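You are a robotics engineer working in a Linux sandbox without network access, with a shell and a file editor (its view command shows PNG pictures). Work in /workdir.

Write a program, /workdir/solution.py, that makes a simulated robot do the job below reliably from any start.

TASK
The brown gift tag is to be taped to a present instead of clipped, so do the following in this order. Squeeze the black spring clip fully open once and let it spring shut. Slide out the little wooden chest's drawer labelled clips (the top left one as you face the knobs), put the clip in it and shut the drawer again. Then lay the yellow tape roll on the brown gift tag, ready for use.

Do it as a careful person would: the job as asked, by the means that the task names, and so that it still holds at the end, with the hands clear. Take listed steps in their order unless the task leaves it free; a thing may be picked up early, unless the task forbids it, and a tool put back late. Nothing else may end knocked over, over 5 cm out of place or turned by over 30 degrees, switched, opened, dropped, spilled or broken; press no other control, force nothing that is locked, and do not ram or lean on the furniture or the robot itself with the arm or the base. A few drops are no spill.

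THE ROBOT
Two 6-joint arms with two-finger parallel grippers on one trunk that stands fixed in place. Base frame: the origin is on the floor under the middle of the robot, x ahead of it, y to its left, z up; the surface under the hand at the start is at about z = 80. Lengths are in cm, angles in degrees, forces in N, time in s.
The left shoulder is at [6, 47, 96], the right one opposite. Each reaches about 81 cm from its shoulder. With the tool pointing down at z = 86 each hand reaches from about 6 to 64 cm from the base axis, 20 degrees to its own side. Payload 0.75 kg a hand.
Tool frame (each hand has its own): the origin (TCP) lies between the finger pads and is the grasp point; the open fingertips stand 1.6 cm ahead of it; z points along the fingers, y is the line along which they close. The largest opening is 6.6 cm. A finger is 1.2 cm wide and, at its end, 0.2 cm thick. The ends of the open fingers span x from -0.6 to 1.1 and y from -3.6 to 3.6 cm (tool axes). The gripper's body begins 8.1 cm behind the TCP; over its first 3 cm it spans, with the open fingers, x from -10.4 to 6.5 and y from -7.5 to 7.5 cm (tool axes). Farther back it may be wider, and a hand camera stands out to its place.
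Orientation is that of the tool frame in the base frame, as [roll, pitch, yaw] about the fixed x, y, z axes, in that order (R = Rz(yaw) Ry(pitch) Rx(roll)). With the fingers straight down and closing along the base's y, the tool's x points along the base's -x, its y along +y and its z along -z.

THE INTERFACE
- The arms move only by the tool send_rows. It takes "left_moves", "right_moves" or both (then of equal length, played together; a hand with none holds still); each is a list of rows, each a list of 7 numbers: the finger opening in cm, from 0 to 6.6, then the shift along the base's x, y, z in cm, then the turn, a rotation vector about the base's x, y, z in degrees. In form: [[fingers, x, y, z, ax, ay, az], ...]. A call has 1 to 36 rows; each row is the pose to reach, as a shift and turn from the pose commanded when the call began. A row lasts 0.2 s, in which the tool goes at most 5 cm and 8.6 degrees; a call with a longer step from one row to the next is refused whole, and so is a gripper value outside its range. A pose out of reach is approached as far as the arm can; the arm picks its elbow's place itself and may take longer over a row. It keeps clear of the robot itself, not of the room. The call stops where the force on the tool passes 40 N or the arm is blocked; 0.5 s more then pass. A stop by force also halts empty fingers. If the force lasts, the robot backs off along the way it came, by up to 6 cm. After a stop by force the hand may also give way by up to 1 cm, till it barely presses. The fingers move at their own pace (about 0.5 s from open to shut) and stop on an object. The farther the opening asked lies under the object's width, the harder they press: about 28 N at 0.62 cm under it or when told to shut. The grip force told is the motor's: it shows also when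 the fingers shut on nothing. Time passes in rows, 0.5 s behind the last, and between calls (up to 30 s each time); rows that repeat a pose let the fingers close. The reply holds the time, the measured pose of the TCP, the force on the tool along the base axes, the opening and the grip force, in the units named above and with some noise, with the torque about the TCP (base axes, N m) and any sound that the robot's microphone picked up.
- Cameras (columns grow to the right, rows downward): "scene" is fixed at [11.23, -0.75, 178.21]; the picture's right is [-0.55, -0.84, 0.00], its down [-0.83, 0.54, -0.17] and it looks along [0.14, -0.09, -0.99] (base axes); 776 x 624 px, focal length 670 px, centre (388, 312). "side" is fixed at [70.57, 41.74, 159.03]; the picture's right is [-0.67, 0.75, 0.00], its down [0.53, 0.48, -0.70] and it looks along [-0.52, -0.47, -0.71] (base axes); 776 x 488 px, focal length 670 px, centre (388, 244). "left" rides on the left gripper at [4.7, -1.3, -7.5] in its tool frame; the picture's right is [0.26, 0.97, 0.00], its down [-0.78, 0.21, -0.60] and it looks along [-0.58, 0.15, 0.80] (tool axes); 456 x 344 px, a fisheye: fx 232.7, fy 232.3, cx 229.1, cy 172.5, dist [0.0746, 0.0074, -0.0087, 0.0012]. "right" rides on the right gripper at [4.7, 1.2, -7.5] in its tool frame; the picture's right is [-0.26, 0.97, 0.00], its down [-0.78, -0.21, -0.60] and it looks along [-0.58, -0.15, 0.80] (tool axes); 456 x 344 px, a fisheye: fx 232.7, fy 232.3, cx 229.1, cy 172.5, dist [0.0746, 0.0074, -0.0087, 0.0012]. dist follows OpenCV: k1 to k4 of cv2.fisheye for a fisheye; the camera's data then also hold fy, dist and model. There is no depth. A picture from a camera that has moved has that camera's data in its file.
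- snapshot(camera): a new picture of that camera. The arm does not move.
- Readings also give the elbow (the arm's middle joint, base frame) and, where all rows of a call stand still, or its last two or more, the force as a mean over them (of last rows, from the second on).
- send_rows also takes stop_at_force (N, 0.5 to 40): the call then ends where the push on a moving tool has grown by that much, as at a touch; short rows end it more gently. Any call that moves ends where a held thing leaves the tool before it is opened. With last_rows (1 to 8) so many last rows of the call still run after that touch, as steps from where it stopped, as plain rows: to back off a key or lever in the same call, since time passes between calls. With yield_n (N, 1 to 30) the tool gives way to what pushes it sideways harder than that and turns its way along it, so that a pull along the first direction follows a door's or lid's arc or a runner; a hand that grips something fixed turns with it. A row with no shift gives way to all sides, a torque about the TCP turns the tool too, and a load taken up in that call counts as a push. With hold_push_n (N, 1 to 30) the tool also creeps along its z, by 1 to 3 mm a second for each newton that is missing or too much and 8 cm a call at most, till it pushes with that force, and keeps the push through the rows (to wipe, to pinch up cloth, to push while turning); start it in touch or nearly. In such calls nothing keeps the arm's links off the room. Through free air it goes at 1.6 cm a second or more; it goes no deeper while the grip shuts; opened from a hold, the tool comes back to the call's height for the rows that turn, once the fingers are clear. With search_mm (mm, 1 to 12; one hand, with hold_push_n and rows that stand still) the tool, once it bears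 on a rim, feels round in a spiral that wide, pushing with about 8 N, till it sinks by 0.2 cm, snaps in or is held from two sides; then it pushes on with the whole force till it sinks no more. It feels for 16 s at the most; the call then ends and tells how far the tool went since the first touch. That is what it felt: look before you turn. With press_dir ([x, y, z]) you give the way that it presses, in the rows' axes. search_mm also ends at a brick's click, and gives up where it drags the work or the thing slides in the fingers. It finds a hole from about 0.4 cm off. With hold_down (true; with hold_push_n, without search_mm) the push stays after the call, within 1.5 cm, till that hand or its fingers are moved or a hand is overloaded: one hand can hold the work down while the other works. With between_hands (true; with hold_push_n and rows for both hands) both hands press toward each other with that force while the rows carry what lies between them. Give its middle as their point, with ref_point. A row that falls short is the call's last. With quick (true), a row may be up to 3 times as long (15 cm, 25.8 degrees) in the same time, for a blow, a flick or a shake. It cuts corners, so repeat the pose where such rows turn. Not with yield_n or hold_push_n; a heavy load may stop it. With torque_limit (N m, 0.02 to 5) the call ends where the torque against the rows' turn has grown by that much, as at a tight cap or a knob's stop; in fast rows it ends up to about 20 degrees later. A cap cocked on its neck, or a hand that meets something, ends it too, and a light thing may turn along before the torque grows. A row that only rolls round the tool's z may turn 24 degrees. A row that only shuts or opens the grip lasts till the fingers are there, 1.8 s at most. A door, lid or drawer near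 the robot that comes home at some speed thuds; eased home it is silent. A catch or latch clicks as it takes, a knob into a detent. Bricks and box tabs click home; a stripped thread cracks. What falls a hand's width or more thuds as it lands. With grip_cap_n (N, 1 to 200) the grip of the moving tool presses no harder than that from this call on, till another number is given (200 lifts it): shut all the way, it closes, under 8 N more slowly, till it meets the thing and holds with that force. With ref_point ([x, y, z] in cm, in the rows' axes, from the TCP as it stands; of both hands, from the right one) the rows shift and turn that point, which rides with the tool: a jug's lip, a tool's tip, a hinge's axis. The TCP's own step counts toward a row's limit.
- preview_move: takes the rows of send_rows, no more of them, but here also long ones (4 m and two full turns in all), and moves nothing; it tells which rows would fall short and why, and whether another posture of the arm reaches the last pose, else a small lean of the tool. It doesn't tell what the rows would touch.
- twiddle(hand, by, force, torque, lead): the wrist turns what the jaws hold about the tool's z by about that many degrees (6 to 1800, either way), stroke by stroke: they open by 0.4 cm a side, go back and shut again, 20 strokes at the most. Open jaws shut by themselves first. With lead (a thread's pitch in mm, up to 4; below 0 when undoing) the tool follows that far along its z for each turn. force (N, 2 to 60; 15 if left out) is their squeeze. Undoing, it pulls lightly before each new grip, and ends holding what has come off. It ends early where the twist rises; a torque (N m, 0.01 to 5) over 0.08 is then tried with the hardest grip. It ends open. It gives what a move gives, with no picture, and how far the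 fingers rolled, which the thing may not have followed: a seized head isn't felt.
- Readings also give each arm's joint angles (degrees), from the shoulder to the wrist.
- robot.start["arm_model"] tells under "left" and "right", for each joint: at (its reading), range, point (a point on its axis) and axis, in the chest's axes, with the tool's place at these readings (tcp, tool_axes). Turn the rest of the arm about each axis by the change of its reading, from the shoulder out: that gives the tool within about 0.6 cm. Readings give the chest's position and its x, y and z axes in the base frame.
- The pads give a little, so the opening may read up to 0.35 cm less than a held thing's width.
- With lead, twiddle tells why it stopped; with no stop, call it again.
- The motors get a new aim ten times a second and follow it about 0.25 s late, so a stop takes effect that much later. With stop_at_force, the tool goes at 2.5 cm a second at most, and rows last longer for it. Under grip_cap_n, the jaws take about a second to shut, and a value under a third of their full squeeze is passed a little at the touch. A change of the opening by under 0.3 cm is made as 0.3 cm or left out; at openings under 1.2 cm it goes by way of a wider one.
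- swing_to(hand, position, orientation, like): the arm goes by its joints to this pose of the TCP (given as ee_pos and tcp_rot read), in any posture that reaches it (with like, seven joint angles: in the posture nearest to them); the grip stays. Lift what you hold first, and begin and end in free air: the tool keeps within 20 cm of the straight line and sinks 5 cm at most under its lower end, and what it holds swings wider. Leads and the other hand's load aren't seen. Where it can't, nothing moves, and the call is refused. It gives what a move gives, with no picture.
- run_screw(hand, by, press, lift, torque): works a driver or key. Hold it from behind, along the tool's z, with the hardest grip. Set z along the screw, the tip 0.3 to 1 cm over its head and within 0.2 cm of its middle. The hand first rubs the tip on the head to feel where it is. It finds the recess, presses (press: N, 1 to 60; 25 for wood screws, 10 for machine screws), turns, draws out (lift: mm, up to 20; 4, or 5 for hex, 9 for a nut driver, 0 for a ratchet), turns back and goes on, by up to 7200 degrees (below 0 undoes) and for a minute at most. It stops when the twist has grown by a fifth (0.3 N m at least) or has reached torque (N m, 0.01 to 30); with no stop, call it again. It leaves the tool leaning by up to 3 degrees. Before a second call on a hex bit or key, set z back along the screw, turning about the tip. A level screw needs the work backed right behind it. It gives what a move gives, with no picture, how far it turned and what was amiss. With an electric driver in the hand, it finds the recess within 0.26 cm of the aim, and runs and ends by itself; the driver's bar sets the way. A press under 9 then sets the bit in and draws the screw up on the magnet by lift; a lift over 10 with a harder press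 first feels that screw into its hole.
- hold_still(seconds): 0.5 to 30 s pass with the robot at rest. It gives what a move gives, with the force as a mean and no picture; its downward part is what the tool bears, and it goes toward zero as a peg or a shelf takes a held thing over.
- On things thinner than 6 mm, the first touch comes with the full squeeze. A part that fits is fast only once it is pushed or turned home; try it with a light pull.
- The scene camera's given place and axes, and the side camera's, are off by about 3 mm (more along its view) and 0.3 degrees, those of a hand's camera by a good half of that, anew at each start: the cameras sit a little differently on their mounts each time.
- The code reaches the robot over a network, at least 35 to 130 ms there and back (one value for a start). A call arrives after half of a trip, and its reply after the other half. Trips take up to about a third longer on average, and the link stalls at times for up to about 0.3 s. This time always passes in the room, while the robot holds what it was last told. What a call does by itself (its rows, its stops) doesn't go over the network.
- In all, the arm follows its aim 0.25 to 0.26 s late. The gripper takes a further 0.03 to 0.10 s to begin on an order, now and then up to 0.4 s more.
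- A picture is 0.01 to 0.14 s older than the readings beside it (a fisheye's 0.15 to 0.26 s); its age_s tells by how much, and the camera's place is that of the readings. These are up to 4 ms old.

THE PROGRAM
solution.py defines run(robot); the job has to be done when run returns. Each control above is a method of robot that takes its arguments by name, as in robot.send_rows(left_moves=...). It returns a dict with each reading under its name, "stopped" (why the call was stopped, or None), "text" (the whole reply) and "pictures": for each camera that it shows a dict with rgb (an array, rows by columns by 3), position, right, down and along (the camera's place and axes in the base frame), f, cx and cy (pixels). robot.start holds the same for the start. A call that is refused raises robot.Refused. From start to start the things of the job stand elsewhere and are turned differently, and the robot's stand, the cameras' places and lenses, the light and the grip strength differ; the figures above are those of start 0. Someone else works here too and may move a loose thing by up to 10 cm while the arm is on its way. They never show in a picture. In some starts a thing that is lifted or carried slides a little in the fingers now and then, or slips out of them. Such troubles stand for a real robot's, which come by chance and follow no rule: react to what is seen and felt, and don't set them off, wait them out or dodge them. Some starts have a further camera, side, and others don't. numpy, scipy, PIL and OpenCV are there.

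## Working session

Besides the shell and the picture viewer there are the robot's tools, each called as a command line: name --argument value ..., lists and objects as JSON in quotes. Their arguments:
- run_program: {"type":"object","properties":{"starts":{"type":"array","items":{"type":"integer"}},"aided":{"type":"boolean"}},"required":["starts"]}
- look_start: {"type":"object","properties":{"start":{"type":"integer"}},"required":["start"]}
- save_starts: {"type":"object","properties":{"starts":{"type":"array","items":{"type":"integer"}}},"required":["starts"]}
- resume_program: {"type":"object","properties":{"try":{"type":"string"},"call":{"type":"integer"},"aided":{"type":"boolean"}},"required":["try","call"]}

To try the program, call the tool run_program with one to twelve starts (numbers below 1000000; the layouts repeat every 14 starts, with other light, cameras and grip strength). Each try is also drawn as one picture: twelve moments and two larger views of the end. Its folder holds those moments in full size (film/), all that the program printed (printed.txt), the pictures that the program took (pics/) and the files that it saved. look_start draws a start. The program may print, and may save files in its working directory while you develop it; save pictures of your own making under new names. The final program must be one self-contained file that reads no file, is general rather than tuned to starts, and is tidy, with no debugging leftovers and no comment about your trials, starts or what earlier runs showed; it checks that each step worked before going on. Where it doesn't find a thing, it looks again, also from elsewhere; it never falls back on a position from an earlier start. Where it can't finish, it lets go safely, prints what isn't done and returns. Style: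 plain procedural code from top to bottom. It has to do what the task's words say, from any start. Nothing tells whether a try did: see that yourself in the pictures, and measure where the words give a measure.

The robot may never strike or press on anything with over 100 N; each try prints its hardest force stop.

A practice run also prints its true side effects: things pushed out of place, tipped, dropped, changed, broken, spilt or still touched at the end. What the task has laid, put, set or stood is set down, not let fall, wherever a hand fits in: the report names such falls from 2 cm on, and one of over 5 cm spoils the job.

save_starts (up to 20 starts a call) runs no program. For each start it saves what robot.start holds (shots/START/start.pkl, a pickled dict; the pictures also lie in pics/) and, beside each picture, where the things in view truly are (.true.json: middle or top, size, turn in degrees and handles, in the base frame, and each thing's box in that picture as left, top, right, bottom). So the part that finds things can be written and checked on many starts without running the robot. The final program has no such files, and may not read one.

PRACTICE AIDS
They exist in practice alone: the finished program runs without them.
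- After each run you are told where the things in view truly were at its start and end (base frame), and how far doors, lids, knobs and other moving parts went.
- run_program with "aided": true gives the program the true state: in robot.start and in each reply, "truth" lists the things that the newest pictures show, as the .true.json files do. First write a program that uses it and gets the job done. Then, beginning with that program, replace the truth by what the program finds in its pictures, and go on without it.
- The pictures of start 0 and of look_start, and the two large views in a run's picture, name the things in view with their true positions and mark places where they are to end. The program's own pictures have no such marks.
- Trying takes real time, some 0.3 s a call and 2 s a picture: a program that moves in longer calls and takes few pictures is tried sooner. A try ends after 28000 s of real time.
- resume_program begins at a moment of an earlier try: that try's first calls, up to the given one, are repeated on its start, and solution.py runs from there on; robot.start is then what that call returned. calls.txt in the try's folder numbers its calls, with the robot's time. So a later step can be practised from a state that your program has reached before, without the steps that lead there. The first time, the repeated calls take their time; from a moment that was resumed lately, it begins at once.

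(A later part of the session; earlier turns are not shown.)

```bash
cd /workdir; cat src/50_job.py; cat dev/build.sh; cat dev/wrap.py 2>/dev/null; ls dev runs
```

```text
# ---------------------------------------------------------------- the clip

def pinch(hand, world):
    """Squeeze the levers between these fingers as far as they go, and let them spring back."""
    set_grip(hand, 2.6)
    set_grip(hand, 0)
    world["squeezed"] = PINCHED[0] < hand["opening"] < PINCHED[1]
    set_grip(hand, 4.5)
    expect(world["squeezed"], "the clip did not open fully")


def pinch_held_clip(world):
    """Show the clip in the left hand to the right one, which closes in by sight and pinches it."""
    left, right = world["hands"]
    shown = frame(free_place(world, TAPE) + [0, 0, 6], rot([-45, 0, 0]))
    travel(left, world, shown @ inv(left["load"]["pose"]))
    clip = left["pose"] @ left["load"]["pose"]
    for back, opening in ((8, WIDE), (2.5, 4.5), (0, 4.5)):
        if opening != right["grip"]:
            set_grip(right, opening)
        travel(right, world, backed(clip @ PINCH, back), 0.15 + back / 20)
        view = hide(look(right), fingers(FINGER_SOLIDS, left["opening"]), left["pose"], 8)
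        starts = [clip @ frame([x, 0, z], rot([0, turn, 0]))
                  for x, z, turn in grid([0, -0.7, 0.7], [0, -0.7, 0.7], [0, -15, 15])]
        score, clip = best_fit(view, channel(view, CLIP), CLIP["shape"], starts,
                               [0.6, 0.4, 0.6, 1.5, 10, 1.5], 0.4, clip[:3, :3])
        expect(score > 0.5, "the right hand does not see the clip")
    go(right, clip @ PINCH, 0.2, 0.5)
    pinch(right, world)
    withdraw(right)
    park(right, world)


def squeeze_clip(world):
    """Squeeze the clip fully open once, and leave it lying on the table."""
    left = world["hands"][0]
    seek(world, CLIP, TAPE)
    if world["squeezed"]:
        return
    if squeeze_grasp(left, world) is None:
        relay(world, CLIP, clip_grasp, TAPE)
    close_in(left, world, CLIP, squeeze_grasp)
    if on_its_side(world["clip"]):
        pinch(left, world)
    else:
        if world["clip"][2, 2] < 0:
            world["clip"] = world["clip"] @ inv(CLIP_ON_BACK)
        lift(left, world, CLIP)
        pinch_held_clip(world)
    free_hands(world)


# ---------------------------------------------------------------- the drawer

def knob_grasp(hand, world):
    """The steepest grasp on the knob that stays in reach all along the drawer's way."""
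    for yaw, tilt in ((0, 45), (0, 55), (-10, 55), (-20, 55)):
        pose = drawer_pose(world) @ frame(axes=leaning(yaw, tilt)) @ frame([-0.2, 0, -0.7])
        if reaches(hand, [moved(pose, world["chest"][:3, 0] * (world["out"] - out)) for out in (0, DRAWER_OUT)]):
            return pose
    raise Setback("the drawer's knob is out of reach")


def slide_drawer(world, out):
    """Take the clips drawer by its knob, ease it to this far out, and look how far out it then is."""
    left = world["hands"][0]
    if world["setbacks"] and world["out"] < 1:
        world["sightings"].clear()
        survey(left, world)
    for back in (9, 3):
        travel(left, world, backed(knob_grasp(left, world), back))
        see_drawer(left, world)
    set_grip(left, 3.8)
    go(left, backed(knob_grasp(left, world), 1), pace=1)
    move(left, knob_grasp(left, world), 0.5)
    set_grip(left, 0, 20)
    expect(0.8 < left["opening"] < 2, "the left hand missed the knob")
    held, way = left["pose"], world["out"] - out
    for short, pace in ((5, 1), (1.5, 0.7), (0, 0.08)):
        if abs(way) > short:
            move(left, moved(held, (way - np.sign(way) * short) * world["chest"][:3, 0]), pace)
    world["out"] = max(0, world["out"] + (held - left["pose"])[:3, 3] @ world["chest"][:3, 0])
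    set_grip(left, 3.8)
    withdraw(left)
    see_drawer(left, world)


def open_drawer(world):
    slide_drawer(world, DRAWER_OUT)
    expect(world["out"] > DRAWER_OUT - 0.8, "the drawer did not come out far enough")


def shut_drawer(world):
    slide_drawer(world, -0.15)
    expect(world["out"] < 0.2, "the drawer is not shut")


def place_in_drawer(hand, world):
    """The pose that sets the held clip on the drawer's floor with the most room round the fingers."""
    middle = apply(drawer_pose(world), [2.4 + world["out"] / 2, 0, DRAWER_FLOOR])
    points = laden_points(hand, hand["opening"] + DRAWER_SLACK)
    taken, found = np.degrees(np.arccos(-hand["load"]["taken"][2, 2])), []
    for yaw, tilt, bank in grid((-30, -15, 0, 15), range(5, 26, 5), range(0, 26, 5)):
        pose = grasp(leaning(yaw, tilt, bank), middle, middle[2])
        pose[2, 3] += middle[2] + 0.15 - apply(pose, points)[:, 2].min()
        low = points[apply(pose, points)[:, 2] < middle[2] + 8.5]
        for axis in (1, 0, 1):
            shifts = np.outer(steps(2.4, 0.2), world["chest"][:3, axis])
            rooms = clearance(world, apply(pose, low) + shifts[:, None])
            pose = moved(pose, shifts[np.argmax(rooms - 0.02 * norm(shifts, axis=1))])
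        found.append((rooms.max() - 0.012 * (abs(tilt - taken) + bank), pose))
    for _, pose in sorted(found, key=lambda option: -option[0]):
        if reaches(hand, [pose, backed(pose, 8)]):
            return pose
    raise Setback("the inside of the drawer is out of reach")


def stow_clip(world):
    """Set the clip into the drawer. Where the open drawer hides or bars it, move it clear first."""
    left = world["hands"][0]
    if world["setbacks"] and not search(world, CLIP, views=fixed_views):
        if world["out"] > 5 and clip_in_drawer(world):
            return
        world.pop("clip", None)
    if "clip" not in world or clip_grasp(left, world) is None or world["setbacks"] == TRIES // 2:
        if world["out"] > 1:
            shut_drawer(world)
        seek(world, CLIP)
        relay(world, CLIP, clip_grasp, TAPE)
    if world["out"] < DRAWER_OUT - 0.8:
        open_drawer(world)
    close_in(left, world, CLIP, clip_grasp)
    lift(left, world, CLIP)
    goal = place_in_drawer(left, world)
    travel(left, world, backed(goal, 8))
    lower(left, world, goal, DRAWER_SLACK)
    expect(clip_in_drawer(world) or not search(world, CLIP), "the clip did not stay in the drawer")


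# ---------------------------------------------------------------- the tape

def lay_tape(world):
    """Lay the tape on the middle of the tag. Where it hides the tag or lies far off, move it first."""
    left = world["hands"][0]
    seek(world, TAPE)
    if not search(world, TAG):
        relay(world, TAPE, tape_grasp, TAPE)
        seek(world, TAG)
    if norm((world["tape"][:3, 3] - left["pivots"][0])[:2]) > EASY_REACH or tape_grasp(left, world) is None:
        relay(world, TAPE, tape_grasp, TAG)
    close_in(left, world, TAPE, tape_grasp)
    lift(left, world, TAPE)
    for _ in range(3):
        before = world["tag"][:3, 3]
        travel(left, world, moved(setting_pose(left, world, before), [0, 0, 6]))
        view = look(left)
        held = facing(view, left["pose"] @ left["load"]["pose"])
        score, seen = align(view, channel(view, TAPE), TAPE["shape"], held, [0.6, 0.3, 0.6, 1, 10, 0.1], 0.8,
                            left["pose"][:3, :3])
        world["tape"] = seen if score > TAPE["score"] else held
        left["load"]["pose"] = inv(left["pose"]) @ world["tape"]
        expect(spot(view, world, TAG, before, [12, 12]), "the tag is not where it was")
        if norm(world["tag"][:3, 3] - before) < 2:
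            break
    lower(left, world, setting_pose(left, world, world["tag"][:3, 3]))
    expect(tape_on_tag(world), "the tape does not lie on the tag")


# ---------------------------------------------------------------- the job

def look_round(world):
    left, right = world["hands"]
    for hand, other in ((right, left), (left, right)):
        park(other, world)
        survey(hand, world)


def run(robot):
    world = {"hands": [new_hand(robot, "left"), new_hand(robot, "right")],
             "sightings": [], "out": 0.0, "squeezed": False, "setbacks": 0}
    jobs = [(look_round, "finding the chest"), (squeeze_clip, "squeezing the clip"),
            (open_drawer, "opening the drawer"), (stow_clip, "putting the clip into the drawer"),
            (shut_drawer, "shutting the drawer"), (lay_tape, "laying the tape on the tag")]
    while jobs and world["setbacks"] < TRIES:
        job, name = jobs[0]
        try:
            free_hands(world)
            job(world)
            jobs, world["setbacks"] = jobs[1:], 0
        except (Setback, robot.Refused) as trouble:
            print(f"While {name}: {trouble}.")
            world["setbacks"] += 1
    try:
        free_hands(world)
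        for hand in world["hands"]:
            park(hand, world)
    except (Setback, robot.Refused) as trouble:
        print(f"While clearing the hands: {trouble}.")
    print("Not done: " + ", ".join(name for _, name in jobs) + "." if jobs else "The job is done.")
cd /workdir; cat src/*.py > solution.py; sed "s/%FAULTS%/${1:-[]}/" dev/wrap.py >> solution.py; python -m py_compile solution.py && wc -l solution.py


# ---- dev harness: records every call
import pickle as _pk, time as _tm, traceback as _tb
np.set_printoptions(precision=2,suppress=True,linewidth=200)
_TR=[]; _FITS=[]; _S={}
def _where(): return [x.name for x in _tb.extract_stack()[:-2] if x.filename.endswith('solution.py') and x.name not in('run','g','w','<module>','<lambda>','<genexpr>','<listcomp>')]
def _tr(*a): _TR.append('%3d '%(len(_S['L'].log)-1)+' '.join(str(x) for x in a))
class _Log:
    def __init__(s, robot):
        s._r=robot; s.start=robot.start; s.Refused=robot.Refused; s.log=[('start',{},s._strip(robot.start))]; s.truth={}
    def _strip(s,r):
        r=dict(r); t=r.pop('text',None); r['text']=t if r.get('stopped') or (t and ('sound' in t.lower() or 'heard' in t.lower())) else None
        r['pictures']={c:{k:v for k,v in p.items() if k!='rgb'} for c,p in r.get('pictures',{}).items()}
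        return r
    def __getattr__(s,n):
        f=getattr(s._r,n)
        def g(**k):
            r=_inject(s,n,f,k) if _FAULTS else f(**k); q=s._strip(r); q['where']=_where()
            s.log.append((n,k,q))
            for t in r.get('truth') or []: s.truth[t['name']]=t
            if r.get('stopped'): _tr('STOPPED',q['where'],r['stopped'])
            return r
        return g
_FAULTS=dict(%FAULTS%)
def _inject(s,n,f,k):
    """fault = (job, which carrying move of that job, share of its rows)"""
    if 'fault' not in _S:
        import os; _S['fault']=_FAULTS.get(int(os.getcwd().split('start')[-1]) if 'start' in os.getcwd() else -1) or list(_FAULTS.values())[int(abs(s.start['pictures']['scene']['position'][0])*1000+abs(s.start['left_ee_pos'][0])*100)%len(_FAULTS)]; _S['count']=0
        print('FAULT',_S['fault'])
    if _S['fault'] and _S['fault'][0]=='roll': return f(**k)
    key=[a for a in k if a.endswith('_moves')]; wh=_where(); F=_S['fault']
    if F and key and k[key[0]][0][0]==0 and wh[0]==F[0] and 'move' in wh and 'slide_drawer' not in wh and 'relay' not in wh and len(k[key[0]])>5:
        _S['count']+=1
        if _S['count']==F[1]:
            _S['fault']=None; rows=k[key[0]]; m=max(1,int((len(rows)-2)*F[2])); side=key[0][:-6]
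            o=5.6 if F[0]=='lay_tape' else 4.2
            r=f(**{key[0]:rows[:m]+[[o]+x[1:] for x in rows[m:m+2]]+[[o]+rows[m+1][1:]]*2}); print('dropped at',r[side+'_ee_pos'])
            r=f(**{key[0]:[[0,0,0,0,0,0,0]]*3}); r['stopped']='the held thing left the tool'
            _S['resync']=side; return r
    return f(**k)
def _hook(name,after):
    f=globals()[name]
    def w(*a,**k):
        r=f(*a,**k); after(r,*a,**k); return r
    globals()[name]=w
def _fit(r,view,image,body,*a,**k):
    wh=_where()
    if 'best_fit' in wh: return
    n=[n for n,b in dict(clip=CLIP['shape'],tape=TAPE['shape'],tag=TAG['shape'],labels=LABELS['shape'],own=OWN_LABEL,other=OTHER_LABELS).items() if b is body]
    n=n[0] if n else 'fingers'
    _FITS.append((len(_S['L'].log)-1,n,r[0],r[1],view['pose'],np.packbits(view['hidden']),wh))
    _tr('fit',wh[0],n,'%.2f'%r[0],None if r[1] is None else gap(np.eye(4),r[1]))
def _mv(r,hand,target,*a,**k):
    wh=_where(); n=hand['name']
    if 'go' not in wh: _tr('move',wh[-1],n,'to',target[:3,3],'miss',gap(target,hand['pose']),'F',_S['L'].log[-1][2][n+'_contact_force'])
def _go(r,hand,target,*a,**k):
    L=_S['L'].log; c=0
    while L[-1-c][2].get('where',[''])[-3:]==['go','move','send'] and len(L)-1-c>_S.get('lastgo',0): c+=1
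    _S['lastgo']=len(L)-1
    _tr('go',_where()[-1],hand['name'],'to',target[:3,3],'calls',c,'miss',gap(target,hand['pose']))
_hook('align',_fit); _hook('best_fit',_fit); _hook('move',_mv); _hook('go',_go)
_hook('set_grip',lambda r,hand,o,f=200:_tr('grip',_where()[-1],hand['name'],o,f,'->',hand['opening'],_S['L'].log[-1][2][hand['name']+'_grasp_force'],[(t['name'],t['now']) for t in _S['L'].truth.values() if t['name'] in('spring clip jaw','clips drawer')]))
_hook('see_drawer',lambda r,hand,world:_tr('drawer out %.2f'%world['out'],world['chest'][:3,3]))
_hook('survey',lambda r,hand,world:_tr('chest',gap(np.eye(4),world['chest']),hand['bias']))
_hook('place_in_drawer',lambda r,hand,world:_tr('in drawer',r[:3,3],r[:3,2],'room',clearance(world,apply(r,laden_points(hand,hand['opening']+.6)))))
_phc=pinch_held_clip
def pinch_held_clip(world):
    F=_S.get('fault')
    if F and F[0]=='roll':
        _S['fault']=None; left=world['hands'][0]
        travel(left,world,frame(free_place(world,TAPE)+[0,4,F[2]],rot([-F[1],0,0]))@inv(left['load']['pose']))
        left['load']=None; set_grip(left,WIDE); raise Setback('INJECTED drop')
    _phc(world)
_print=print
def print(*a): _print(*a); _tr('PRINT',*a)
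_run=run
def run(robot):
    L=_S['L']=_Log(robot); t=_tm.process_time()
    try: _run(L)
    finally:
        _pk.dump(L.log,open('log.pkl','wb')); _pk.dump(_FITS,open('fits.pkl','wb')); open('trace.txt','w').write('\n'.join(_TR)+'\n')
        _print('cpu %.0f s, %d calls'%(_tm.process_time()-t,len(L.log)))
dev:
a1.pkl
a1.py
a2.pkl
a2.py
a3.py
a4.py
a5.py
b1.py
b2.py
base.py
build.sh
c.png
cal_fing.py
cal_fing2.py
cam.py
colours.py
crop.py
e1.py
e2.py
e3.py
e4.py
e5.py
ed.py
fit1.py
fit2.py
fit3.py
fit4.py
fit5.py
fits.py
head.py
kin.py
lag.pkl
lag.py
lag2.py
lagfit.py
lib0.py
m1.png
m2.png
m3.png
m4.png
mont.py
noise.py
ortho.py
reach.py
src_v1
sum.sh
summ.py
t_dr.py
t_dr2.py
t_edge.py
t_map.py
t_on.py
t_place.py
t_spot.py
tr.py
v.png
v1.png
v2.png
view.py
wrap.py
zoom.py

runs:
002_start1
003_start1
004_start1
005_start1
006_start1
007_start0
007_start2
007_start3
007_start5
007_start6
007_start7
008_start1
009_start20
009_start21
009_start22
009_start23
009_start24
009_start25
010_start28
010_start30
010_start31
010_start32
010_start33
010_start34
010_start39
011_start40
011_start41
011_start42
011_start43
011_start44
011_start48
012_start34
012_start39
012_start40
012_start44
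012_start45
012_start46
013_start50
013_start51
013_start52
013_start53
013_start54
013_start55
013_start56
013_start57
014_start54
014_start58
014_start59
014_start60
014_start61
014_start62
015_start60
015_start62
015_start63
015_start64
015_start65
015_start66
015_start67
```

View /workdir/dev/v.png

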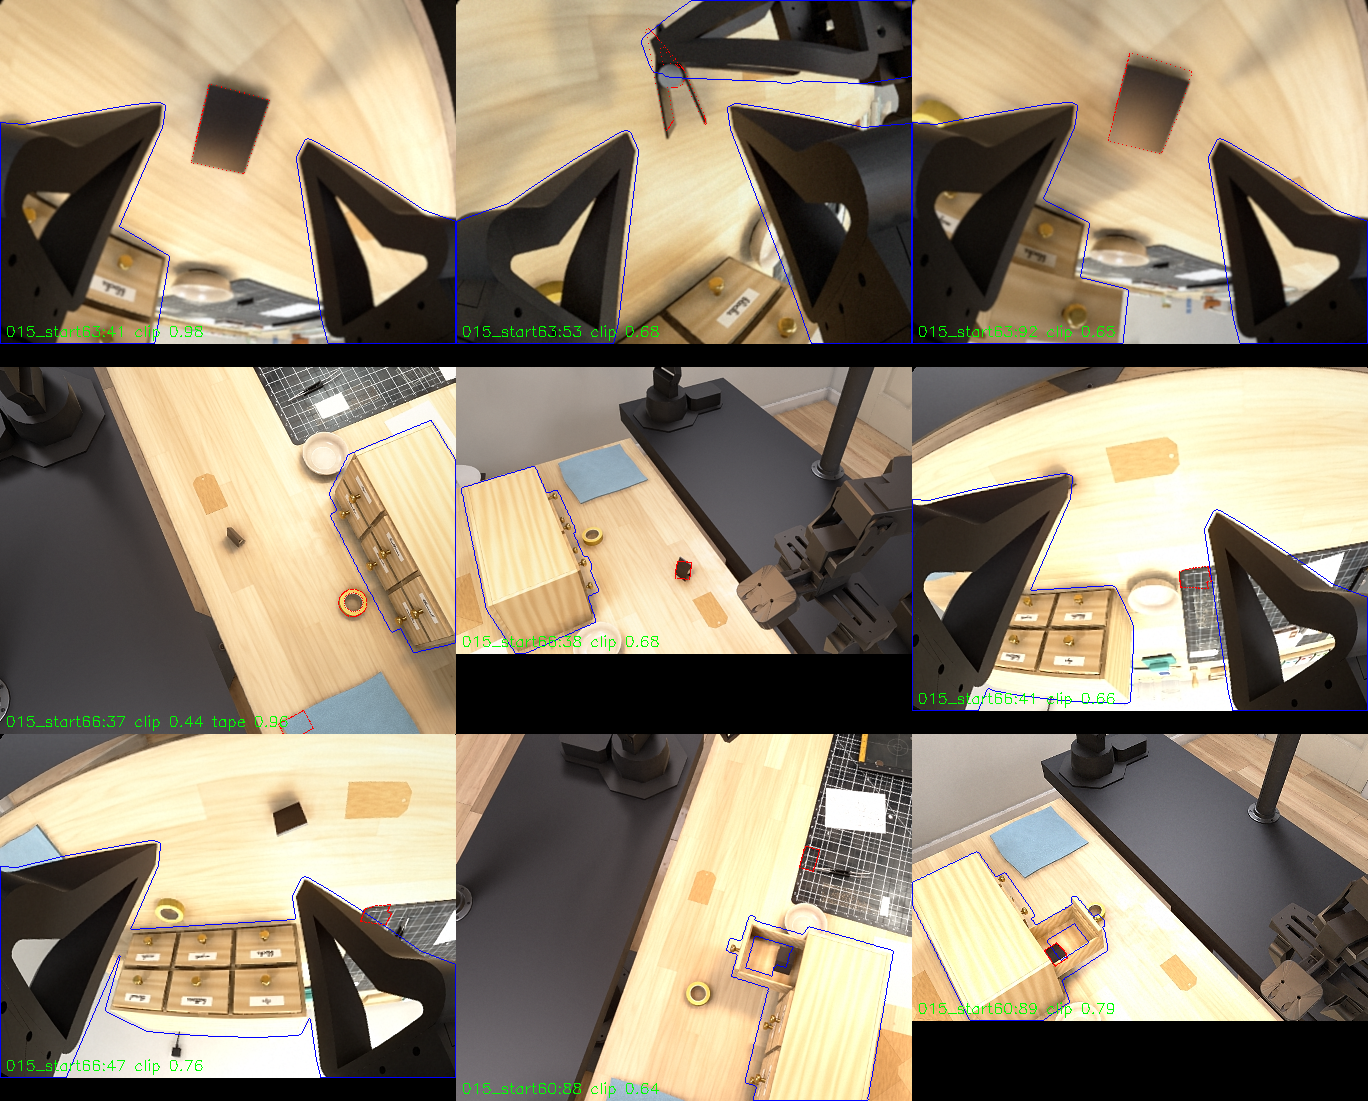

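```bash
cd /workdir; cat runs/015_start63/printed.txt; sed -n 1,400p runs/015_start63/trace.txt | awk '$1>=45' | cut -c1-200 | head -120; cat dev/base.py; cat dev/fits.py
```

```text
FAULT ('roll', 60, 7)
While squeezing the clip: INJECTED drop.
While putting the clip into the drawer: the clip is not where it was.
While putting the clip into the drawer: the clip is not where it was.
While putting the clip into the drawer: the clip is not where it was.
While putting the clip into the drawer: row 1 steps farther than a row can; nothing moved.
While putting the clip into the drawer: the clip is not where it was.
While putting the clip into the drawer: the clip is not where it was.
Not done: putting the clip into the drawer, shutting the drawer, laying the tape on the tag.
cpu 21 s, 168 calls
 45 move lift left to [29.45  6.75 85.75] miss [-0.06  0.03 -0.26  0.28  0.52 -0.05] F [2.6, -4.2, -6.7]
 47 go travel left to [29.24  7.42 87.41] calls 2 miss [ 0.01  0.18  0.04 -0.13 -0.13  0.33]
 49 go travel right to [35.07  0.8  92.98] calls 2 miss [-0.09  0.02 -0.5  -0.2   0.01  0.15]
 50 fit squeeze_clip clip 0.60 [ 29.9    6.55  85.78 -44.66   2.56  -0.68]
 51 grip pinch_held_clip right 4.5 200 -> 4.51 0.0 [('spring clip jaw', -0.0), ('clips drawer', 0.0)]
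 52 go travel right to [33.24  4.65 88.68] calls 1 miss [ 0.   -0.1   0.12 -0.14 -0.26 -0.24]
 53 fit squeeze_clip clip 0.68 [ 30.12   6.61  85.53 -46.09  -0.3   -0.28]
 54 go travel right to [32.76  6.49 86.82] calls 1 miss [-0.13  0.02 -0.05  0.03  0.12  0.09]
 55 fit squeeze_clip clip 0.65 [ 30.25   6.4   85.58 -49.3   -0.93  -1.99]
 57 go pinch_held_clip right to [32.86  6.29 86.93] calls 2 miss [-0.06  0.05 -0.06 -0.2   0.27 -0.17]
 58 grip pinch right 2.6 200 -> 2.59 0.0 [('spring clip jaw', -0.0), ('clips drawer', 0.0)]
 59 grip pinch right 0 200 -> 0.77 33.0 [('spring clip jaw', 28.0), ('clips drawer', 0.0)]
 60 grip pinch right 4.5 200 -> 4.48 0.0 [('spring clip jaw', 16.6), ('clips drawer', 0.0)]
 61 move withdraw right to [34.26  2.06 92.36] miss [ 0.12  0.13  0.09  0.34 -0.26 -0.05] F [14.0, 17.3, -4.3]
 62 grip withdraw right 6.6 200 -> 6.58 0.1 [('spring clip jaw', 16.0), ('clips drawer', 0.0)]
 63 go travel right to [ 28. -42. 108.] calls 1 miss [-0.36  0.04  0.73  0.71 -0.83  0.1 ]
 66 go travel left to [29.61  6.84 84.76] calls 3 miss [-0.03  0.09 -0.12  0.21  0.24  0.23]
 68 go lower left to [29.92  7.01 82.8 ] calls 2 miss [ 0.03  0.07 -0.03 -0.13 -0.18 -0.14]
 69 move lower left to [30.08  7.09 81.81] miss [-0.11 -0.02  0.23 -0.13  0.04  0.08] F [-8.1, 12.8, 5.1]
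 69 go lower left to [30.08  7.09 81.81] calls 0 miss [-0.11 -0.02  0.23 -0.13  0.04  0.08]
 70 grip lower left 4.609999999999999 200 -> 4.62 0.0 [('spring clip jaw', -0.0), ('clips drawer', 0.0)]
 71 move withdraw left to [28.87  6.48 88.91] miss [ 0.08  0.01 -0.52  0.68  0.41 -0.02] F [2.5, -1.2, -9.1]
 72 grip withdraw left 6.6 200 -> 6.61 0.1 [('spring clip jaw', -0.0), ('clips drawer', 0.0)]
 73 go travel left to [42.61 10.24 98.2 ] calls 1 miss [ 0.13  0.16 -0.24 -0.13  0.44 -0.18]
 74 fit open_drawer other 0.99 [49.37 10.28 91.17  0.15  0.06 -0.73]
 74 fit open_drawer own 1.00 [49.34 10.27 91.17  0.13  0.05 -0.71]
 74 drawer out 0.03 [49.37 10.27 91.17]
 75 go travel left to [46.87 10.31 93.93] calls 1 miss [-0.18  0.17  0.05 -0.08  0.01 -0.28]
 76 fit open_drawer other 0.88 [49.3  10.31 91.09  0.05 -0.15 -0.9 ]
 76 fit open_drawer own 1.00 [49.32 10.29 91.11  0.13 -0.22 -0.93]
 76 drawer out -0.02 [49.3  10.29 91.11]
 77 grip slide_drawer left 3.8 200 -> 3.81 0.2 [('spring clip jaw', -0.0), ('clips drawer', 0.0)]
 78 go slide_drawer left to [48.26 10.31 92.45] calls 1 miss [-0.02 -0.11  0.11  0.19  0.01 -0.29]
 79 move slide_drawer left to [48.97 10.3  91.75] miss [-0.12  0.12 -0.01  0.12  0.2  -0.16] F [-9.6, 9.9, 2.8]
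 80 grip slide_drawer left 0 20 -> 1.5 18.7 [('spring clip jaw', -0.0), ('clips drawer', -0.0)]
 81 move slide_drawer left to [43.94 10.43 91.68] miss [ 0.03 -0.06  0.02  0.04  0.17  0.02] F [10.9, -15.8, -5.3]
 82 move slide_drawer left to [40.44 10.49 91.68] miss [-0.09 -0.15  0.04 -0.07 -0.06 -0.11] F [8.9, -16.3, -5.7]
 83 move slide_drawer left to [38.94 10.51 91.68] miss [-0.12 -0.15  0.03  0.01 -0.17 -0.33] F [8.5, -17.7, -5.4]
 84 grip slide_drawer left 3.8 200 -> 3.81 0.0 [('spring clip jaw', -0.0), ('clips drawer', 10.1)]
 85 move withdraw left to [33.89 10.58 96.66] miss [ 0.16  0.16  0.2  -0.1   0.34  0.32] F [6.9, -13.7, -3.9]
 86 grip withdraw left 6.6 200 -> 6.61 0.0 [('spring clip jaw', -0.0), ('clips drawer', 10.1)]
 87 fit open_drawer other 0.85 [49.25 10.18 91.23 -0.01 -0.01 -0.73]
 87 fit open_drawer own 1.00 [39.21 10.29 91.19 -0.01 -0.02 -0.73]
 87 drawer out 10.04 [49.25 10.17 91.19]
 88 go travel left to [28.    5.98 90.76] calls 1 miss [-0.08 -0.14 -0.11  0.15 -0.74 -0.11]
 89 fit stow_clip clip 0.97 [  30.92    7.53   81.09 -169.84  -42.82  -22.89]
 89 go travel left to [28.11  6.01 90.59] calls 0 miss [-0.19 -0.17  0.06  0.15 -0.74 -0.07]
 90 fit stow_clip clip 0.97 [  30.92    7.54   81.1  -169.84  -42.6   -22.84]
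 91 go travel left to [29.92  7.   84.97] calls 1 miss [ 0.02  0.06  0.16 -0.    0.07  0.32]
 92 fit stow_clip clip 0.65 [30.68  7.45 79.93  0.16 -0.62 27.53]
 92 PRINT While putting the clip into the drawer: the clip is not where it was.
 93 go travel left to [ 28.  42. 108.] calls 1 miss [ 0.22  0.03  0.45 -1.31 -0.74 -0.32]
 93 go travel right to [ 28. -42. 108.] calls 0 miss [-0.36  0.04  0.73  0.71 -0.83  0.1 ]
 94 fit stow_clip clip 0.97 [  31.31    8.35   81.24 -169.66  -44.49  -21.69]
 96 go travel left to [28.53  6.78 90.74] calls 2 miss [-0.13 -0.29  0.03 -0.08  0.05 -0.09]
 97 fit stow_clip clip 0.97 [  30.93    7.58   81.09 -170.14  -42.74  -22.87]
 98 go travel left to [29.93  7.03 84.95] calls 1 miss [ 0.05  0.13  0.01  0.05 -0.02  0.51]
 99 fit stow_clip clip 0.68 [  30.83    7.57   81.13 -170.2   -42.51  -22.8 ]
 99 PRINT While putting the clip into the drawer: the clip is not where it was.
100 go travel left to [ 28.  42. 108.] calls 1 miss [ 0.23  0.01  0.69 -1.11 -1.14 -0.32]
100 go travel right to [ 28. -42. 108.] calls 0 miss [-0.36  0.04  0.73  0.71 -0.83  0.1 ]
101 fit stow_clip clip 0.97 [  31.31    8.35   81.23 -169.66  -44.52  -21.67]
103 go travel left to [28.53  6.78 90.73] calls 2 miss [-0.04 -0.25 -0.06 -0.27 -0.17 -0.01]
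104 fit stow_clip clip 0.97 [  30.93    7.57   81.09 -170.22  -42.8   -22.87]
105 go travel left to [29.93  7.03 84.95] calls 1 miss [ 0.14  0.16  0.11  0.09 -0.1   0.3 ]
106 fit stow_clip clip 0.67 [30.69  7.5  79.94 -0.02 -0.44 27.68]
106 PRINT While putting the clip into the drawer: the clip is not where it was.
107 go travel left to [ 28.  42. 108.] calls 1 miss [ 0.1  -0.13  0.66 -1.21 -1.04 -0.23]
107 go travel right to [ 28. -42. 108.] calls 0 miss [-0.36  0.04  0.73  0.71 -0.83  0.1 ]
108 fit stow_clip clip 0.97 [  31.31    8.35   81.23 -169.66  -44.51  -21.67]
110 go travel left to [32.5  10.44 98.19] calls 2 miss [-0.15 -0.09 -0.26 -0.17 -0.12 -0.2 ]
111 fit stow_clip other 0.89 [49.2  10.12 91.28  0.03  0.12 -0.63]
111 fit stow_clip own 1.00 [39.18 10.24 91.22  0.01  0.12 -0.62]
111 drawer out 10.02 [49.2  10.13 91.2 ]
112 go travel left to [36.7  10.33 93.96] calls 1 miss [ 0.18  0.21 -0.07 -0.21 -0.25 -0.06]
113 fit stow_clip other 0.73 [49.19 10.16 91.2   0.08  0.24 -0.75]
113 fit stow_clip own 1.00 [39.18 10.3  91.15  0.03  0.22 -0.73]
113 drawer out 10.02 [49.19 10.17 91.11]
114 grip slide_drawer left 3.8 200 -> 3.81 0.1 [('spring clip jaw', -0.0), ('clips drawer', 10.1)]
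115 go slide_drawer left to [38.12 10.35 92.46] calls 1 miss [-0.02  0.11  0.02  0.07  0.24  0.23]
116 move slide_drawer left to [38.82 10.34 91.75] miss [ 0.   -0.09 -0.    0.27 -0.27 -0.15] F [-7.2, 11.4, 3.1]
117 grip slide_drawer left 0 20 -> 1.5 19.0 [('spring clip jaw', -0.0), ('clips drawer', 9.96)]
118 move slide_drawer left to [44.14 10.2  91.71] miss [-0.02  0.08 -0.04 -0.11  0.33  0.11] F [-9.9, 13.8, 1.6]
119 move slide_drawer left to [47.64 10.14 91.71] miss [ 0.02  0.14 -0.04  0.07 -0.25  0.31] F [-12.1, 13.6, 2.4]
120 move slide_drawer left to [49.14 10.11 91.71] miss [ 0.08  0.16 -0.18  0.2   0.26 -0.05] F [-8.6, 11.0, 2.9]
121 grip slide_drawer left 3.8 200 -> 3.81 0.0 [('spring clip jaw', -0.0), ('clips drawer', 0.03)]
122 move withdraw left to [44.29 10.35 96.49] miss [-0.21 -0.44 -0.05 -0.26 -0.07 -0.71] F [10.8, -14.7, -3.7]
123 grip withdraw left 6.6 200 -> 6.61 0.0 [('spring clip jaw', -0.0), ('clips drawer', 0.03)]
124 fit stow_clip other 0.99 [49.32 10.24 91.16  0.18  0.   -0.66]
124 fit stow_clip own 1.00 [49.26 10.24 91.16  0.16 -0.02 -0.64]
124 drawer out 0.06 [49.32 10.24 91.16]
125 go travel left to [ 28.  42. 108.] calls 1 miss [-0.14 -0.14  1.03 -1.21 -1.13 -0.43]
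125 go travel right to [ 28. -42. 108.] calls 0 miss [-0.36  0.04  0.73  0.71 -0.83  0.1 ]
126 fit stow_clip clip 0.98 [  31.31    8.35   81.22 -169.74  -44.51  -21.68]
126 go travel left to [ 28.  42. 108.] calls 0 miss [-0.14 -0.14  1.03 -1.21 -1.13 -0.43]
128 go travel right to [28.53  6.78 90.72] calls 2 miss [-0.14 -0.04 -0.46 -0.63  0.35  0.03]
129 fit stow_clip clip 0.98 [  30.91    7.53   81.23 -170.01  -43.    -22.35]
129 PRINT While putting the clip into the drawer: row 1 steps farther than a row can; nothing moved.
129 go travel left to [ 28.  42. 108.] calls 0 miss [-0.14 -0.14  1.03 -1.21 -1.13 -0.43]
130 go travel right to [ 28. -42. 108.] calls 1 miss [-0.59  0.05  2.02  1.35 -4.14  0.38]
131 fit stow_clip clip 0.98 [  31.32    8.35   81.21 -169.75  -44.5   -21.64]
132 go travel left to [ 29.   4. 103.] calls 1 miss [-0.35 -0.11 -0.92  1.36 -0.52 -0.71]
133 fit stow_clip fingers 0.98 [-0.   -0.    0.    0.02 -0.01 -0.01]
134 fit stow_clip labels 1.00 [49.34 10.04 91.25 -0.09  0.06 -0.83]
135 go travel left to [36.25  8.22 97.2 ] calls 1 miss [ 0.01 -0.25  0.17 -0.29 -0.26 -0.41]
136 fit stow_clip labels 1.00 [49.34 10.1  91.14  0.02 -0.06 -0.93]
137 go travel left to [35.3  13.33 97.2 ] calls 1 miss [ 0.04  0.09  0.07 -0.29  0.25  0.17]
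138 fit stow_clip labels 0.99 [49.25 10.2  91.17  0.1  -0.29 -1.01]
139 go travel left to [34.14  5.36 95.2 ] calls 1 miss [ 0.13  0.11 -0.01 -0.34 -0.07 -0.06]
140 fit stow_clip labels 1.00 [49.3  10.1  91.2  -0.07  0.26 -1.07]
140 chest [49.29 10.11 91.2   0.    0.   -0.92] [-0.    0.11  0.02  0.51  0.23 -0.4 ]
141 go travel left to [42.52 10.22 98.2 ] calls 1 miss [-0.11 -0.1  -0.13  0.37  0.1  -0.05]
142 fit stow_clip other 0.99 [49.31 10.26 91.17  0.11  0.24 -0.77]
142 fit stow_clip own 1.00 [49.24 10.25 91.18  0.14  0.23 -0.79]
142 drawer out 0.07 [49.31 10.25 91.18]
143 go travel left to [46.76 10.29 93.93] calls 1 miss [ 0.04  0.04 -0.06 -0.15 -0.33  0.1 ]
144 fit stow_clip other 0.88 [49.25 10.32 91.09  0.02 -0.17 -0.97]
144 fit stow_clip own 1.00 [49.25 10.3  91.12  0.16 -0.26 -1.  ]
144 drawer out -0.00 [49.25 10.3  91.12]
145 grip slide_drawer left 3.8 200 -> 3.81 0.0 [('spring clip jaw', -0.0), ('clips drawer', 0.03)]
import glob,pickle,sys,os,time
for f in sorted(glob.glob('/workdir/src/*.py')): exec(compile(open(f).read(),f,'exec'))
from scipy.optimize import least_squares
np.set_printoptions(precision=2,suppress=True,linewidth=170)
class Fake:
    def __init__(s,run):
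        s.run=run; s.log=pickle.load(open(run+'/log.pkl','rb')); s.start=s.reply(0); s.k=0
    def file(s,k,c):
        if k==0: return f'{s.run}/pics/000_{c}.png'
        fs=[f for f in sorted(glob.glob(f'{s.run}/pics/*_{c}.png'),key=lambda f:int(os.path.basename(f).split('_')[0])) if '/000_' not in f]
        ks=s.shots(c); return fs[len(fs)-len(ks)+ks.index(k)]
    def reply(s,k):
        r=dict(s.log[k][2]); r['pictures']={c:dict(p,rgb=cv2.imread(s.file(k,c))[:,:,::-1].copy()) for c,p in r.get('pictures',{}).items() if os.path.exists(s.file(k,c))}
        return r
    def snapshot(s,camera): return s.reply(s.k)
    def last(s,k):
        while 'left_ee_pos' not in s.log[k][2]: k-=1
        return s.log[k][2]
    def shots(s,cam): return [k for k,l in enumerate(s.log) if l[0]=='snapshot' and l[1]['camera']==cam]
    def truth(s,k=0): return {t['name']:t for t in s.log[k][2]['truth']}
def draw(view,items,zoom=2,gamma=1):
    im=cv2.resize((255*(view['rgb'][:,:,::-1]/255.)**gamma).astype(np.uint8),None,fx=zoom,fy=zoom,interpolation=cv2.INTER_CUBIC)
    c=cv2.findContours(cv2.resize(view['hidden'].astype(np.uint8),None,fx=zoom,fy=zoom),cv2.RETR_LIST,cv2.CHAIN_APPROX_NONE)[0]
    cv2.drawContours(im,c,-1,(255,0,0),1)
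    for faces,pose in items:
        try: p=outline(view,faces,pose)[0]
        except Exception as e: continue
        for u in (project(view,apply(pose,p))+.5)*zoom-.5: cv2.circle(im,tuple(np.int32(np.round(u))),1 if zoom>1 else 0,(0,0,255),-1)
    return im
def mont(ims,n,out='/workdir/dev/v.png'):
    h=max(i.shape[0] for i in ims); w=max(i.shape[1] for i in ims)
    ims=[np.pad(i,((0,h-i.shape[0]),(0,w-i.shape[1]),(0,0))) for i in ims]
    while len(ims)%n: ims.append(ims[0]*0)
    cv2.imwrite(out,np.vstack([np.hstack(ims[i:i+n]) for i in range(0,len(ims),n)]))
def scatter(pts,xr,yr,w=250,h=230):
    im=np.full((h,w,3),255,np.uint8); f=lambda x,y:(int((x-xr[0])/(xr[1]-xr[0])*w),int(h-(y-yr[0])/(yr[1]-yr[0])*h))
    for y in range(int(np.ceil(yr[0])),int(yr[1])+1): cv2.line(im,f(xr[0],y),f(xr[1],y),(0,0,0) if y==0 else (210,210,210))
    for x in range(int(np.ceil(xr[0])),int(xr[1])+1): cv2.line(im,f(x,yr[0]),f(x,yr[1]),(0,0,0) if x==0 else (210,210,210))
    C=[(0,0,255),(0,160,0),(255,0,0),(200,200,0),(255,0,255),(0,0,0)]
    for x,y,c in pts: cv2.circle(im,f(x,y),2,C[c%6],-1)
    return np.pad(im,((2,2),(2,2),(0,0)))
exec(open('/workdir/dev/base.py').read())
# fits.py ncol zoom gamma run:call,call ...
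B=dict(clip=CLIP['shape'],tape=TAPE['shape'],tag=TAG['shape'],labels=LABELS['shape'],own=OWN_LABEL,other=OTHER_LABELS); ims=[]
for a in sys.argv[4:]:
    run,ks=a.split(':'); r=Fake('runs/'+run); F=pickle.load(open(r.run+'/fits.pkl','rb'))
    for k in map(int,ks.split(',')):
        j=k
        while r.log[j][0]!='snapshot': j-=1
        v=list(r.reply(j)['pictures'].values())[0]; fs=[f for f in F if f[0]==k and f[1] in B]; sh=v['rgb'].shape[:2]
        v['pose']=fs[-1][4] if fs else camera_pose(v); v['hidden']=np.unpackbits(fs[-1][5])[:sh[0]*sh[1]].reshape(sh) if fs else np.zeros(sh,np.uint8)
        z=float(sys.argv[2])*456/sh[1]
        im=draw(v,[(B[f[1]],f[3]) for f in fs if f[3] is not None],z,float(sys.argv[3])); cv2.putText(im,f'{run}:{k} '+' '.join('%s %.2f'%f[1:3] for f in fs),(5,im.shape[0]-8),0,.5,(0,255,0),1); ims.append(im)
mont(ims,int(sys.argv[1]))
```

```bash
cd /workdir; cat dev/ed.py; cat dev/t_spot.py; grep -h "grip pinch right 4.5" runs/01[2-5]_*/trace.txt | cut -c1-110; python dev/tr.py "spring clip" runs/015_start66 | tail -8; python dev/tr.py "spring clip" runs/015_start60 | tail -8; cat dev/tr.py
```

```text
def sub(f,a,b):
    f='/workdir/src/'+f if not f.startswith('dev') else '/workdir/'+f
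    s=open(f).read(); assert s.count(a)==1,(f,a,s.count(a)); open(f,'w').write(s.replace(a,b))
def cut(f,a,b,new):
    f='/workdir/src/'+f
    s=open(f).read(); i=s.index(a); j=s.index(b,i) if b else len(s); open(f,'w').write(s[:i]+new+s[j:])
exec(open('/workdir/dev/base.py').read())
# re-run the finders on all logged views
def views(run):
    r=Fake(run); F=pickle.load(open(run+'/fits.pkl','rb'))
    for k in sorted({f[0] for f in F}):
        if not r.log[k][2]['pictures']: continue
        fs=[f for f in F if f[0]==k]; cam=list(r.log[k][2]['pictures'])[0]
        yield r,k,cam,fs,F
for run in sys.argv[1:]:
    out=[]
    for r,k,cam,fs,F in views(run):
        own=[f for f in F if f[1]=='own' and f[0]<k]
        if cam in('scene','side') and own:
            v=r.reply(k)['pictures'][cam]; v['pose']=fs[0][4]; v['hidden']=np.zeros(v['rgb'].shape[:2],bool)
            if 'clip_in_drawer' in fs[0][6]:
                s,p=find(v,CLIP,apply(own[-1][3],[7.4,0,-2.1]),[4.5,4]); out.append(f'{k}{cam[:2]} drawer {s:.2f}')
            elif 'lay_tape' in fs[0][6] and len(out)<6:
                w={'chest':own[-1][3],'out':0}; m=apply(w['chest'],[-14,0,0]); v=hide(v,map(corners,chest_boxes(w)),w['chest'])
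                s,p=find(v,TAPE,[*m[:2],80],[14,35]); s2,p2=find(hide(v,[TAPE_SOLID],p,2),TAG,[*m[:2],80],[14,35])
                out.append(f'{k}{cam[:2]} {s:.2f}/{s2:.2f} {apply(inv(p2),p[:3,3])[:2].round(1)}')
    print(run[-7:],*out,sep=' | ')
 62 grip pinch right 4.5 200 -> 4.45 0.0 [('spring clip jaw', -0.0), ('clips drawer', 0.0)]
 44 grip pinch right 4.5 200 -> 4.49 0.0 [('spring clip jaw', -0.0), ('clips drawer', 0.0)]
 45 grip pinch right 4.5 200 -> 4.47 0.1 [('spring clip jaw', -0.0), ('clips drawer', 0.0)]
 49 grip pinch right 4.5 200 -> 4.45 0.1 [('spring clip jaw', -0.0), ('clips drawer', 0.0)]
 43 grip pinch right 4.5 200 -> 4.47 0.0 [('spring clip jaw', 0.1), ('clips drawer', 0.0)]
 47 grip pinch right 4.5 200 -> 4.52 0.0 [('spring clip jaw', -0.0), ('clips drawer', 0.0)]
 44 grip pinch right 4.5 200 -> 4.49 0.0 [('spring clip jaw', -0.0), ('clips drawer', 0.0)]
 46 grip pinch right 4.5 200 -> 4.5 0.1 [('spring clip jaw', 5.8), ('clips drawer', 0.0)]
 43 grip pinch right 4.5 200 -> 4.45 0.1 [('spring clip jaw', -0.0), ('clips drawer', 0.0)]
 45 grip pinch right 4.5 200 -> 4.55 0.0 [('spring clip jaw', -0.0), ('clips drawer', 0.0)]
 47 grip pinch right 4.5 200 -> 4.54 0.0 [('spring clip jaw', 0.2), ('clips drawer', 0.0)]
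 43 grip pinch right 4.5 200 -> 4.48 0.1 [('spring clip jaw', -0.0), ('clips drawer', 0.0)]
 47 grip pinch right 4.5 200 -> 4.45 0.0 [('spring clip jaw', -0.0), ('clips drawer', 0.0)]
 61 grip pinch right 4.5 200 -> 4.47 0.1 [('spring clip jaw', -0.0), ('clips drawer', 0.0)]
 45 grip pinch right 4.5 200 -> 4.5 0.0 [('spring clip jaw', 4.9), ('clips drawer', 0.0)]
 46 grip pinch right 4.5 200 -> 4.48 0.1 [('spring clip jaw', -0.0), ('clips drawer', 0.0)]
 47 grip pinch right 4.5 200 -> 4.54 0.0 [('spring clip jaw', 1.9), ('clips drawer', 0.0)]
 44 grip pinch right 4.5 200 -> 4.46 0.1 [('spring clip jaw', -0.0), ('clips drawer', 0.0)]
 45 grip pinch right 4.5 200 -> 4.48 0.1 [('spring clip jaw', -0.0), ('clips drawer', 0.0)]
 44 grip pinch right 4.5 200 -> 4.53 0.0 [('spring clip jaw', -0.0), ('clips drawer', 0.0)]
 45 grip pinch right 4.5 200 -> 4.49 0.0 [('spring clip jaw', -0.0), ('clips drawer', 0.0)]
 46 grip pinch right 4.5 200 -> 4.47 0.1 [('spring clip jaw', -0.0), ('clips drawer', 0.0)]
 60 grip pinch right 4.5 200 -> 4.48 0.0 [('spring clip jaw', 16.6), ('clips drawer', 0.0)]
 57 grip pinch right 4.5 200 -> 4.54 0.1 [('spring clip jaw', -0.0), ('clips drawer', 0.0)]
 62 grip pinch right 4.5 200 -> 4.48 0.1 [('spring clip jaw', -0.0), ('clips drawer', 0.0)]
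== runs/015_start66
0 None {'centre': [29.1, 21.0, 80.6], 'yaw': -90.0, 'tilt': 0, 'foot_top_z': [80.0, 81.2]}
30 ['squeeze_clip', 'lift', 'set_grip', 'send'] {'centre': [29.1, 21.1, 80.6], 'yaw': -91.0, 'tilt': 0, 'foot_top_z': [80.0, 81.2]}
31 ['squeeze_clip', 'lift', 'move', 'send'] {'centre': [28.4, 21.1, 84.5], 'yaw': -91.0, 'tilt': 0, 'foot_top_z': [84.0, 85.1]}
32 ['squeeze_clip', 'pinch_held_clip', 'travel', 'go', 'move', 'send'] {'centre': [31.0, 10.0, 89.5], 'yaw': -92.0, 'tilt': 55, 'foot_top_z': [87.9, 91.2]}
33 ['squeeze_clip', 'pinch_held_clip', 'travel', 'go', 'move', 'send'] {'centre': [30.8, 10.3, 89.3], 'yaw': -92.0, 'tilt': 55, 'foot_top_z': [87.7, 91.0]}
34 ['squeeze_clip', 'pinch_held_clip', 'set_grip', 'send'] {'centre': [29.7, 10.2, 82.3], 'yaw': -70.0, 'tilt': 90, 'foot_top_z': [80.0, 84.6]}
80 ['stow_clip', 'lift', 'set_grip', 'send'] {'centre': [29.2, 21.3, 80.6], 'yaw': -89.0, 'tilt': 0, 'foot_top_z': [80.0, 81.2]}
81 ['stow_clip', 'lift', 'move', 'send'] {'centre': [28.4, 21.2, 84.6], 'yaw': -89.0, 'tilt': 0, 'foot_top_z': [84.0, 85.2]}
82 ['stow_clip', 'travel', 'go', 'move', 'send'] {'centre': [28.5, 21.1, 100.6], 'yaw': -90.0, 'tilt': 0, 'foot_top_z': [100.1, 101.2]}
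83 ['stow_clip', 'travel', 'go', 'move', 'send'] {'centre': [49.3, 6.7, 89.6], 'yaw': 0.0, 'tilt': 0, 'foot_top_z': [89.1, 90.2]}
98 ['stow_clip', 'shut_drawer', 'slide_drawer', 'set_grip', 'send'] {'centre': [49.4, 6.7, 89.6], 'yaw': 0.0, 'tilt': 0, 'foot_top_z': [89.1, 90.2]}
99 ['stow_clip', 'shut_drawer', 'slide_drawer', 'move', 'send'] {'centre': [54.6, 6.7, 89.6], 'yaw': 0.0, 'tilt': 0, 'foot_top_z': [89.1, 90.2]}
100 ['stow_clip', 'shut_drawer', 'slide_drawer', 'move', 'send'] {'centre': [58.3, 6.7, 89.6], 'yaw': 0.0, 'tilt': 0, 'foot_top_z': [89.1, 90.2]}
101 ['stow_clip', 'shut_drawer', 'slide_drawer', 'move', 'send'] {'centre': [59.7, 6.7, 89.6], 'yaw': 0.0, 'tilt': 0, 'foot_top_z': [89.1, 90.2]}
import pickle,sys
name=sys.argv[1]
for d in sys.argv[2:]:
    L=pickle.load(open(d+'/log.pkl','rb')); last=None; print('==',d)
    for i,(n,k,q) in enumerate(L):
        for t in q.get('truth') or []:
            if t['name'].endswith(name):
                p=t.get('centre'),t.get('yaw'),t.get('tilt')
                if p!=last: print(i,q.get('where'),{a:b for a,b in t.items() if a not in('box','size','name','handles')}); last=p
```

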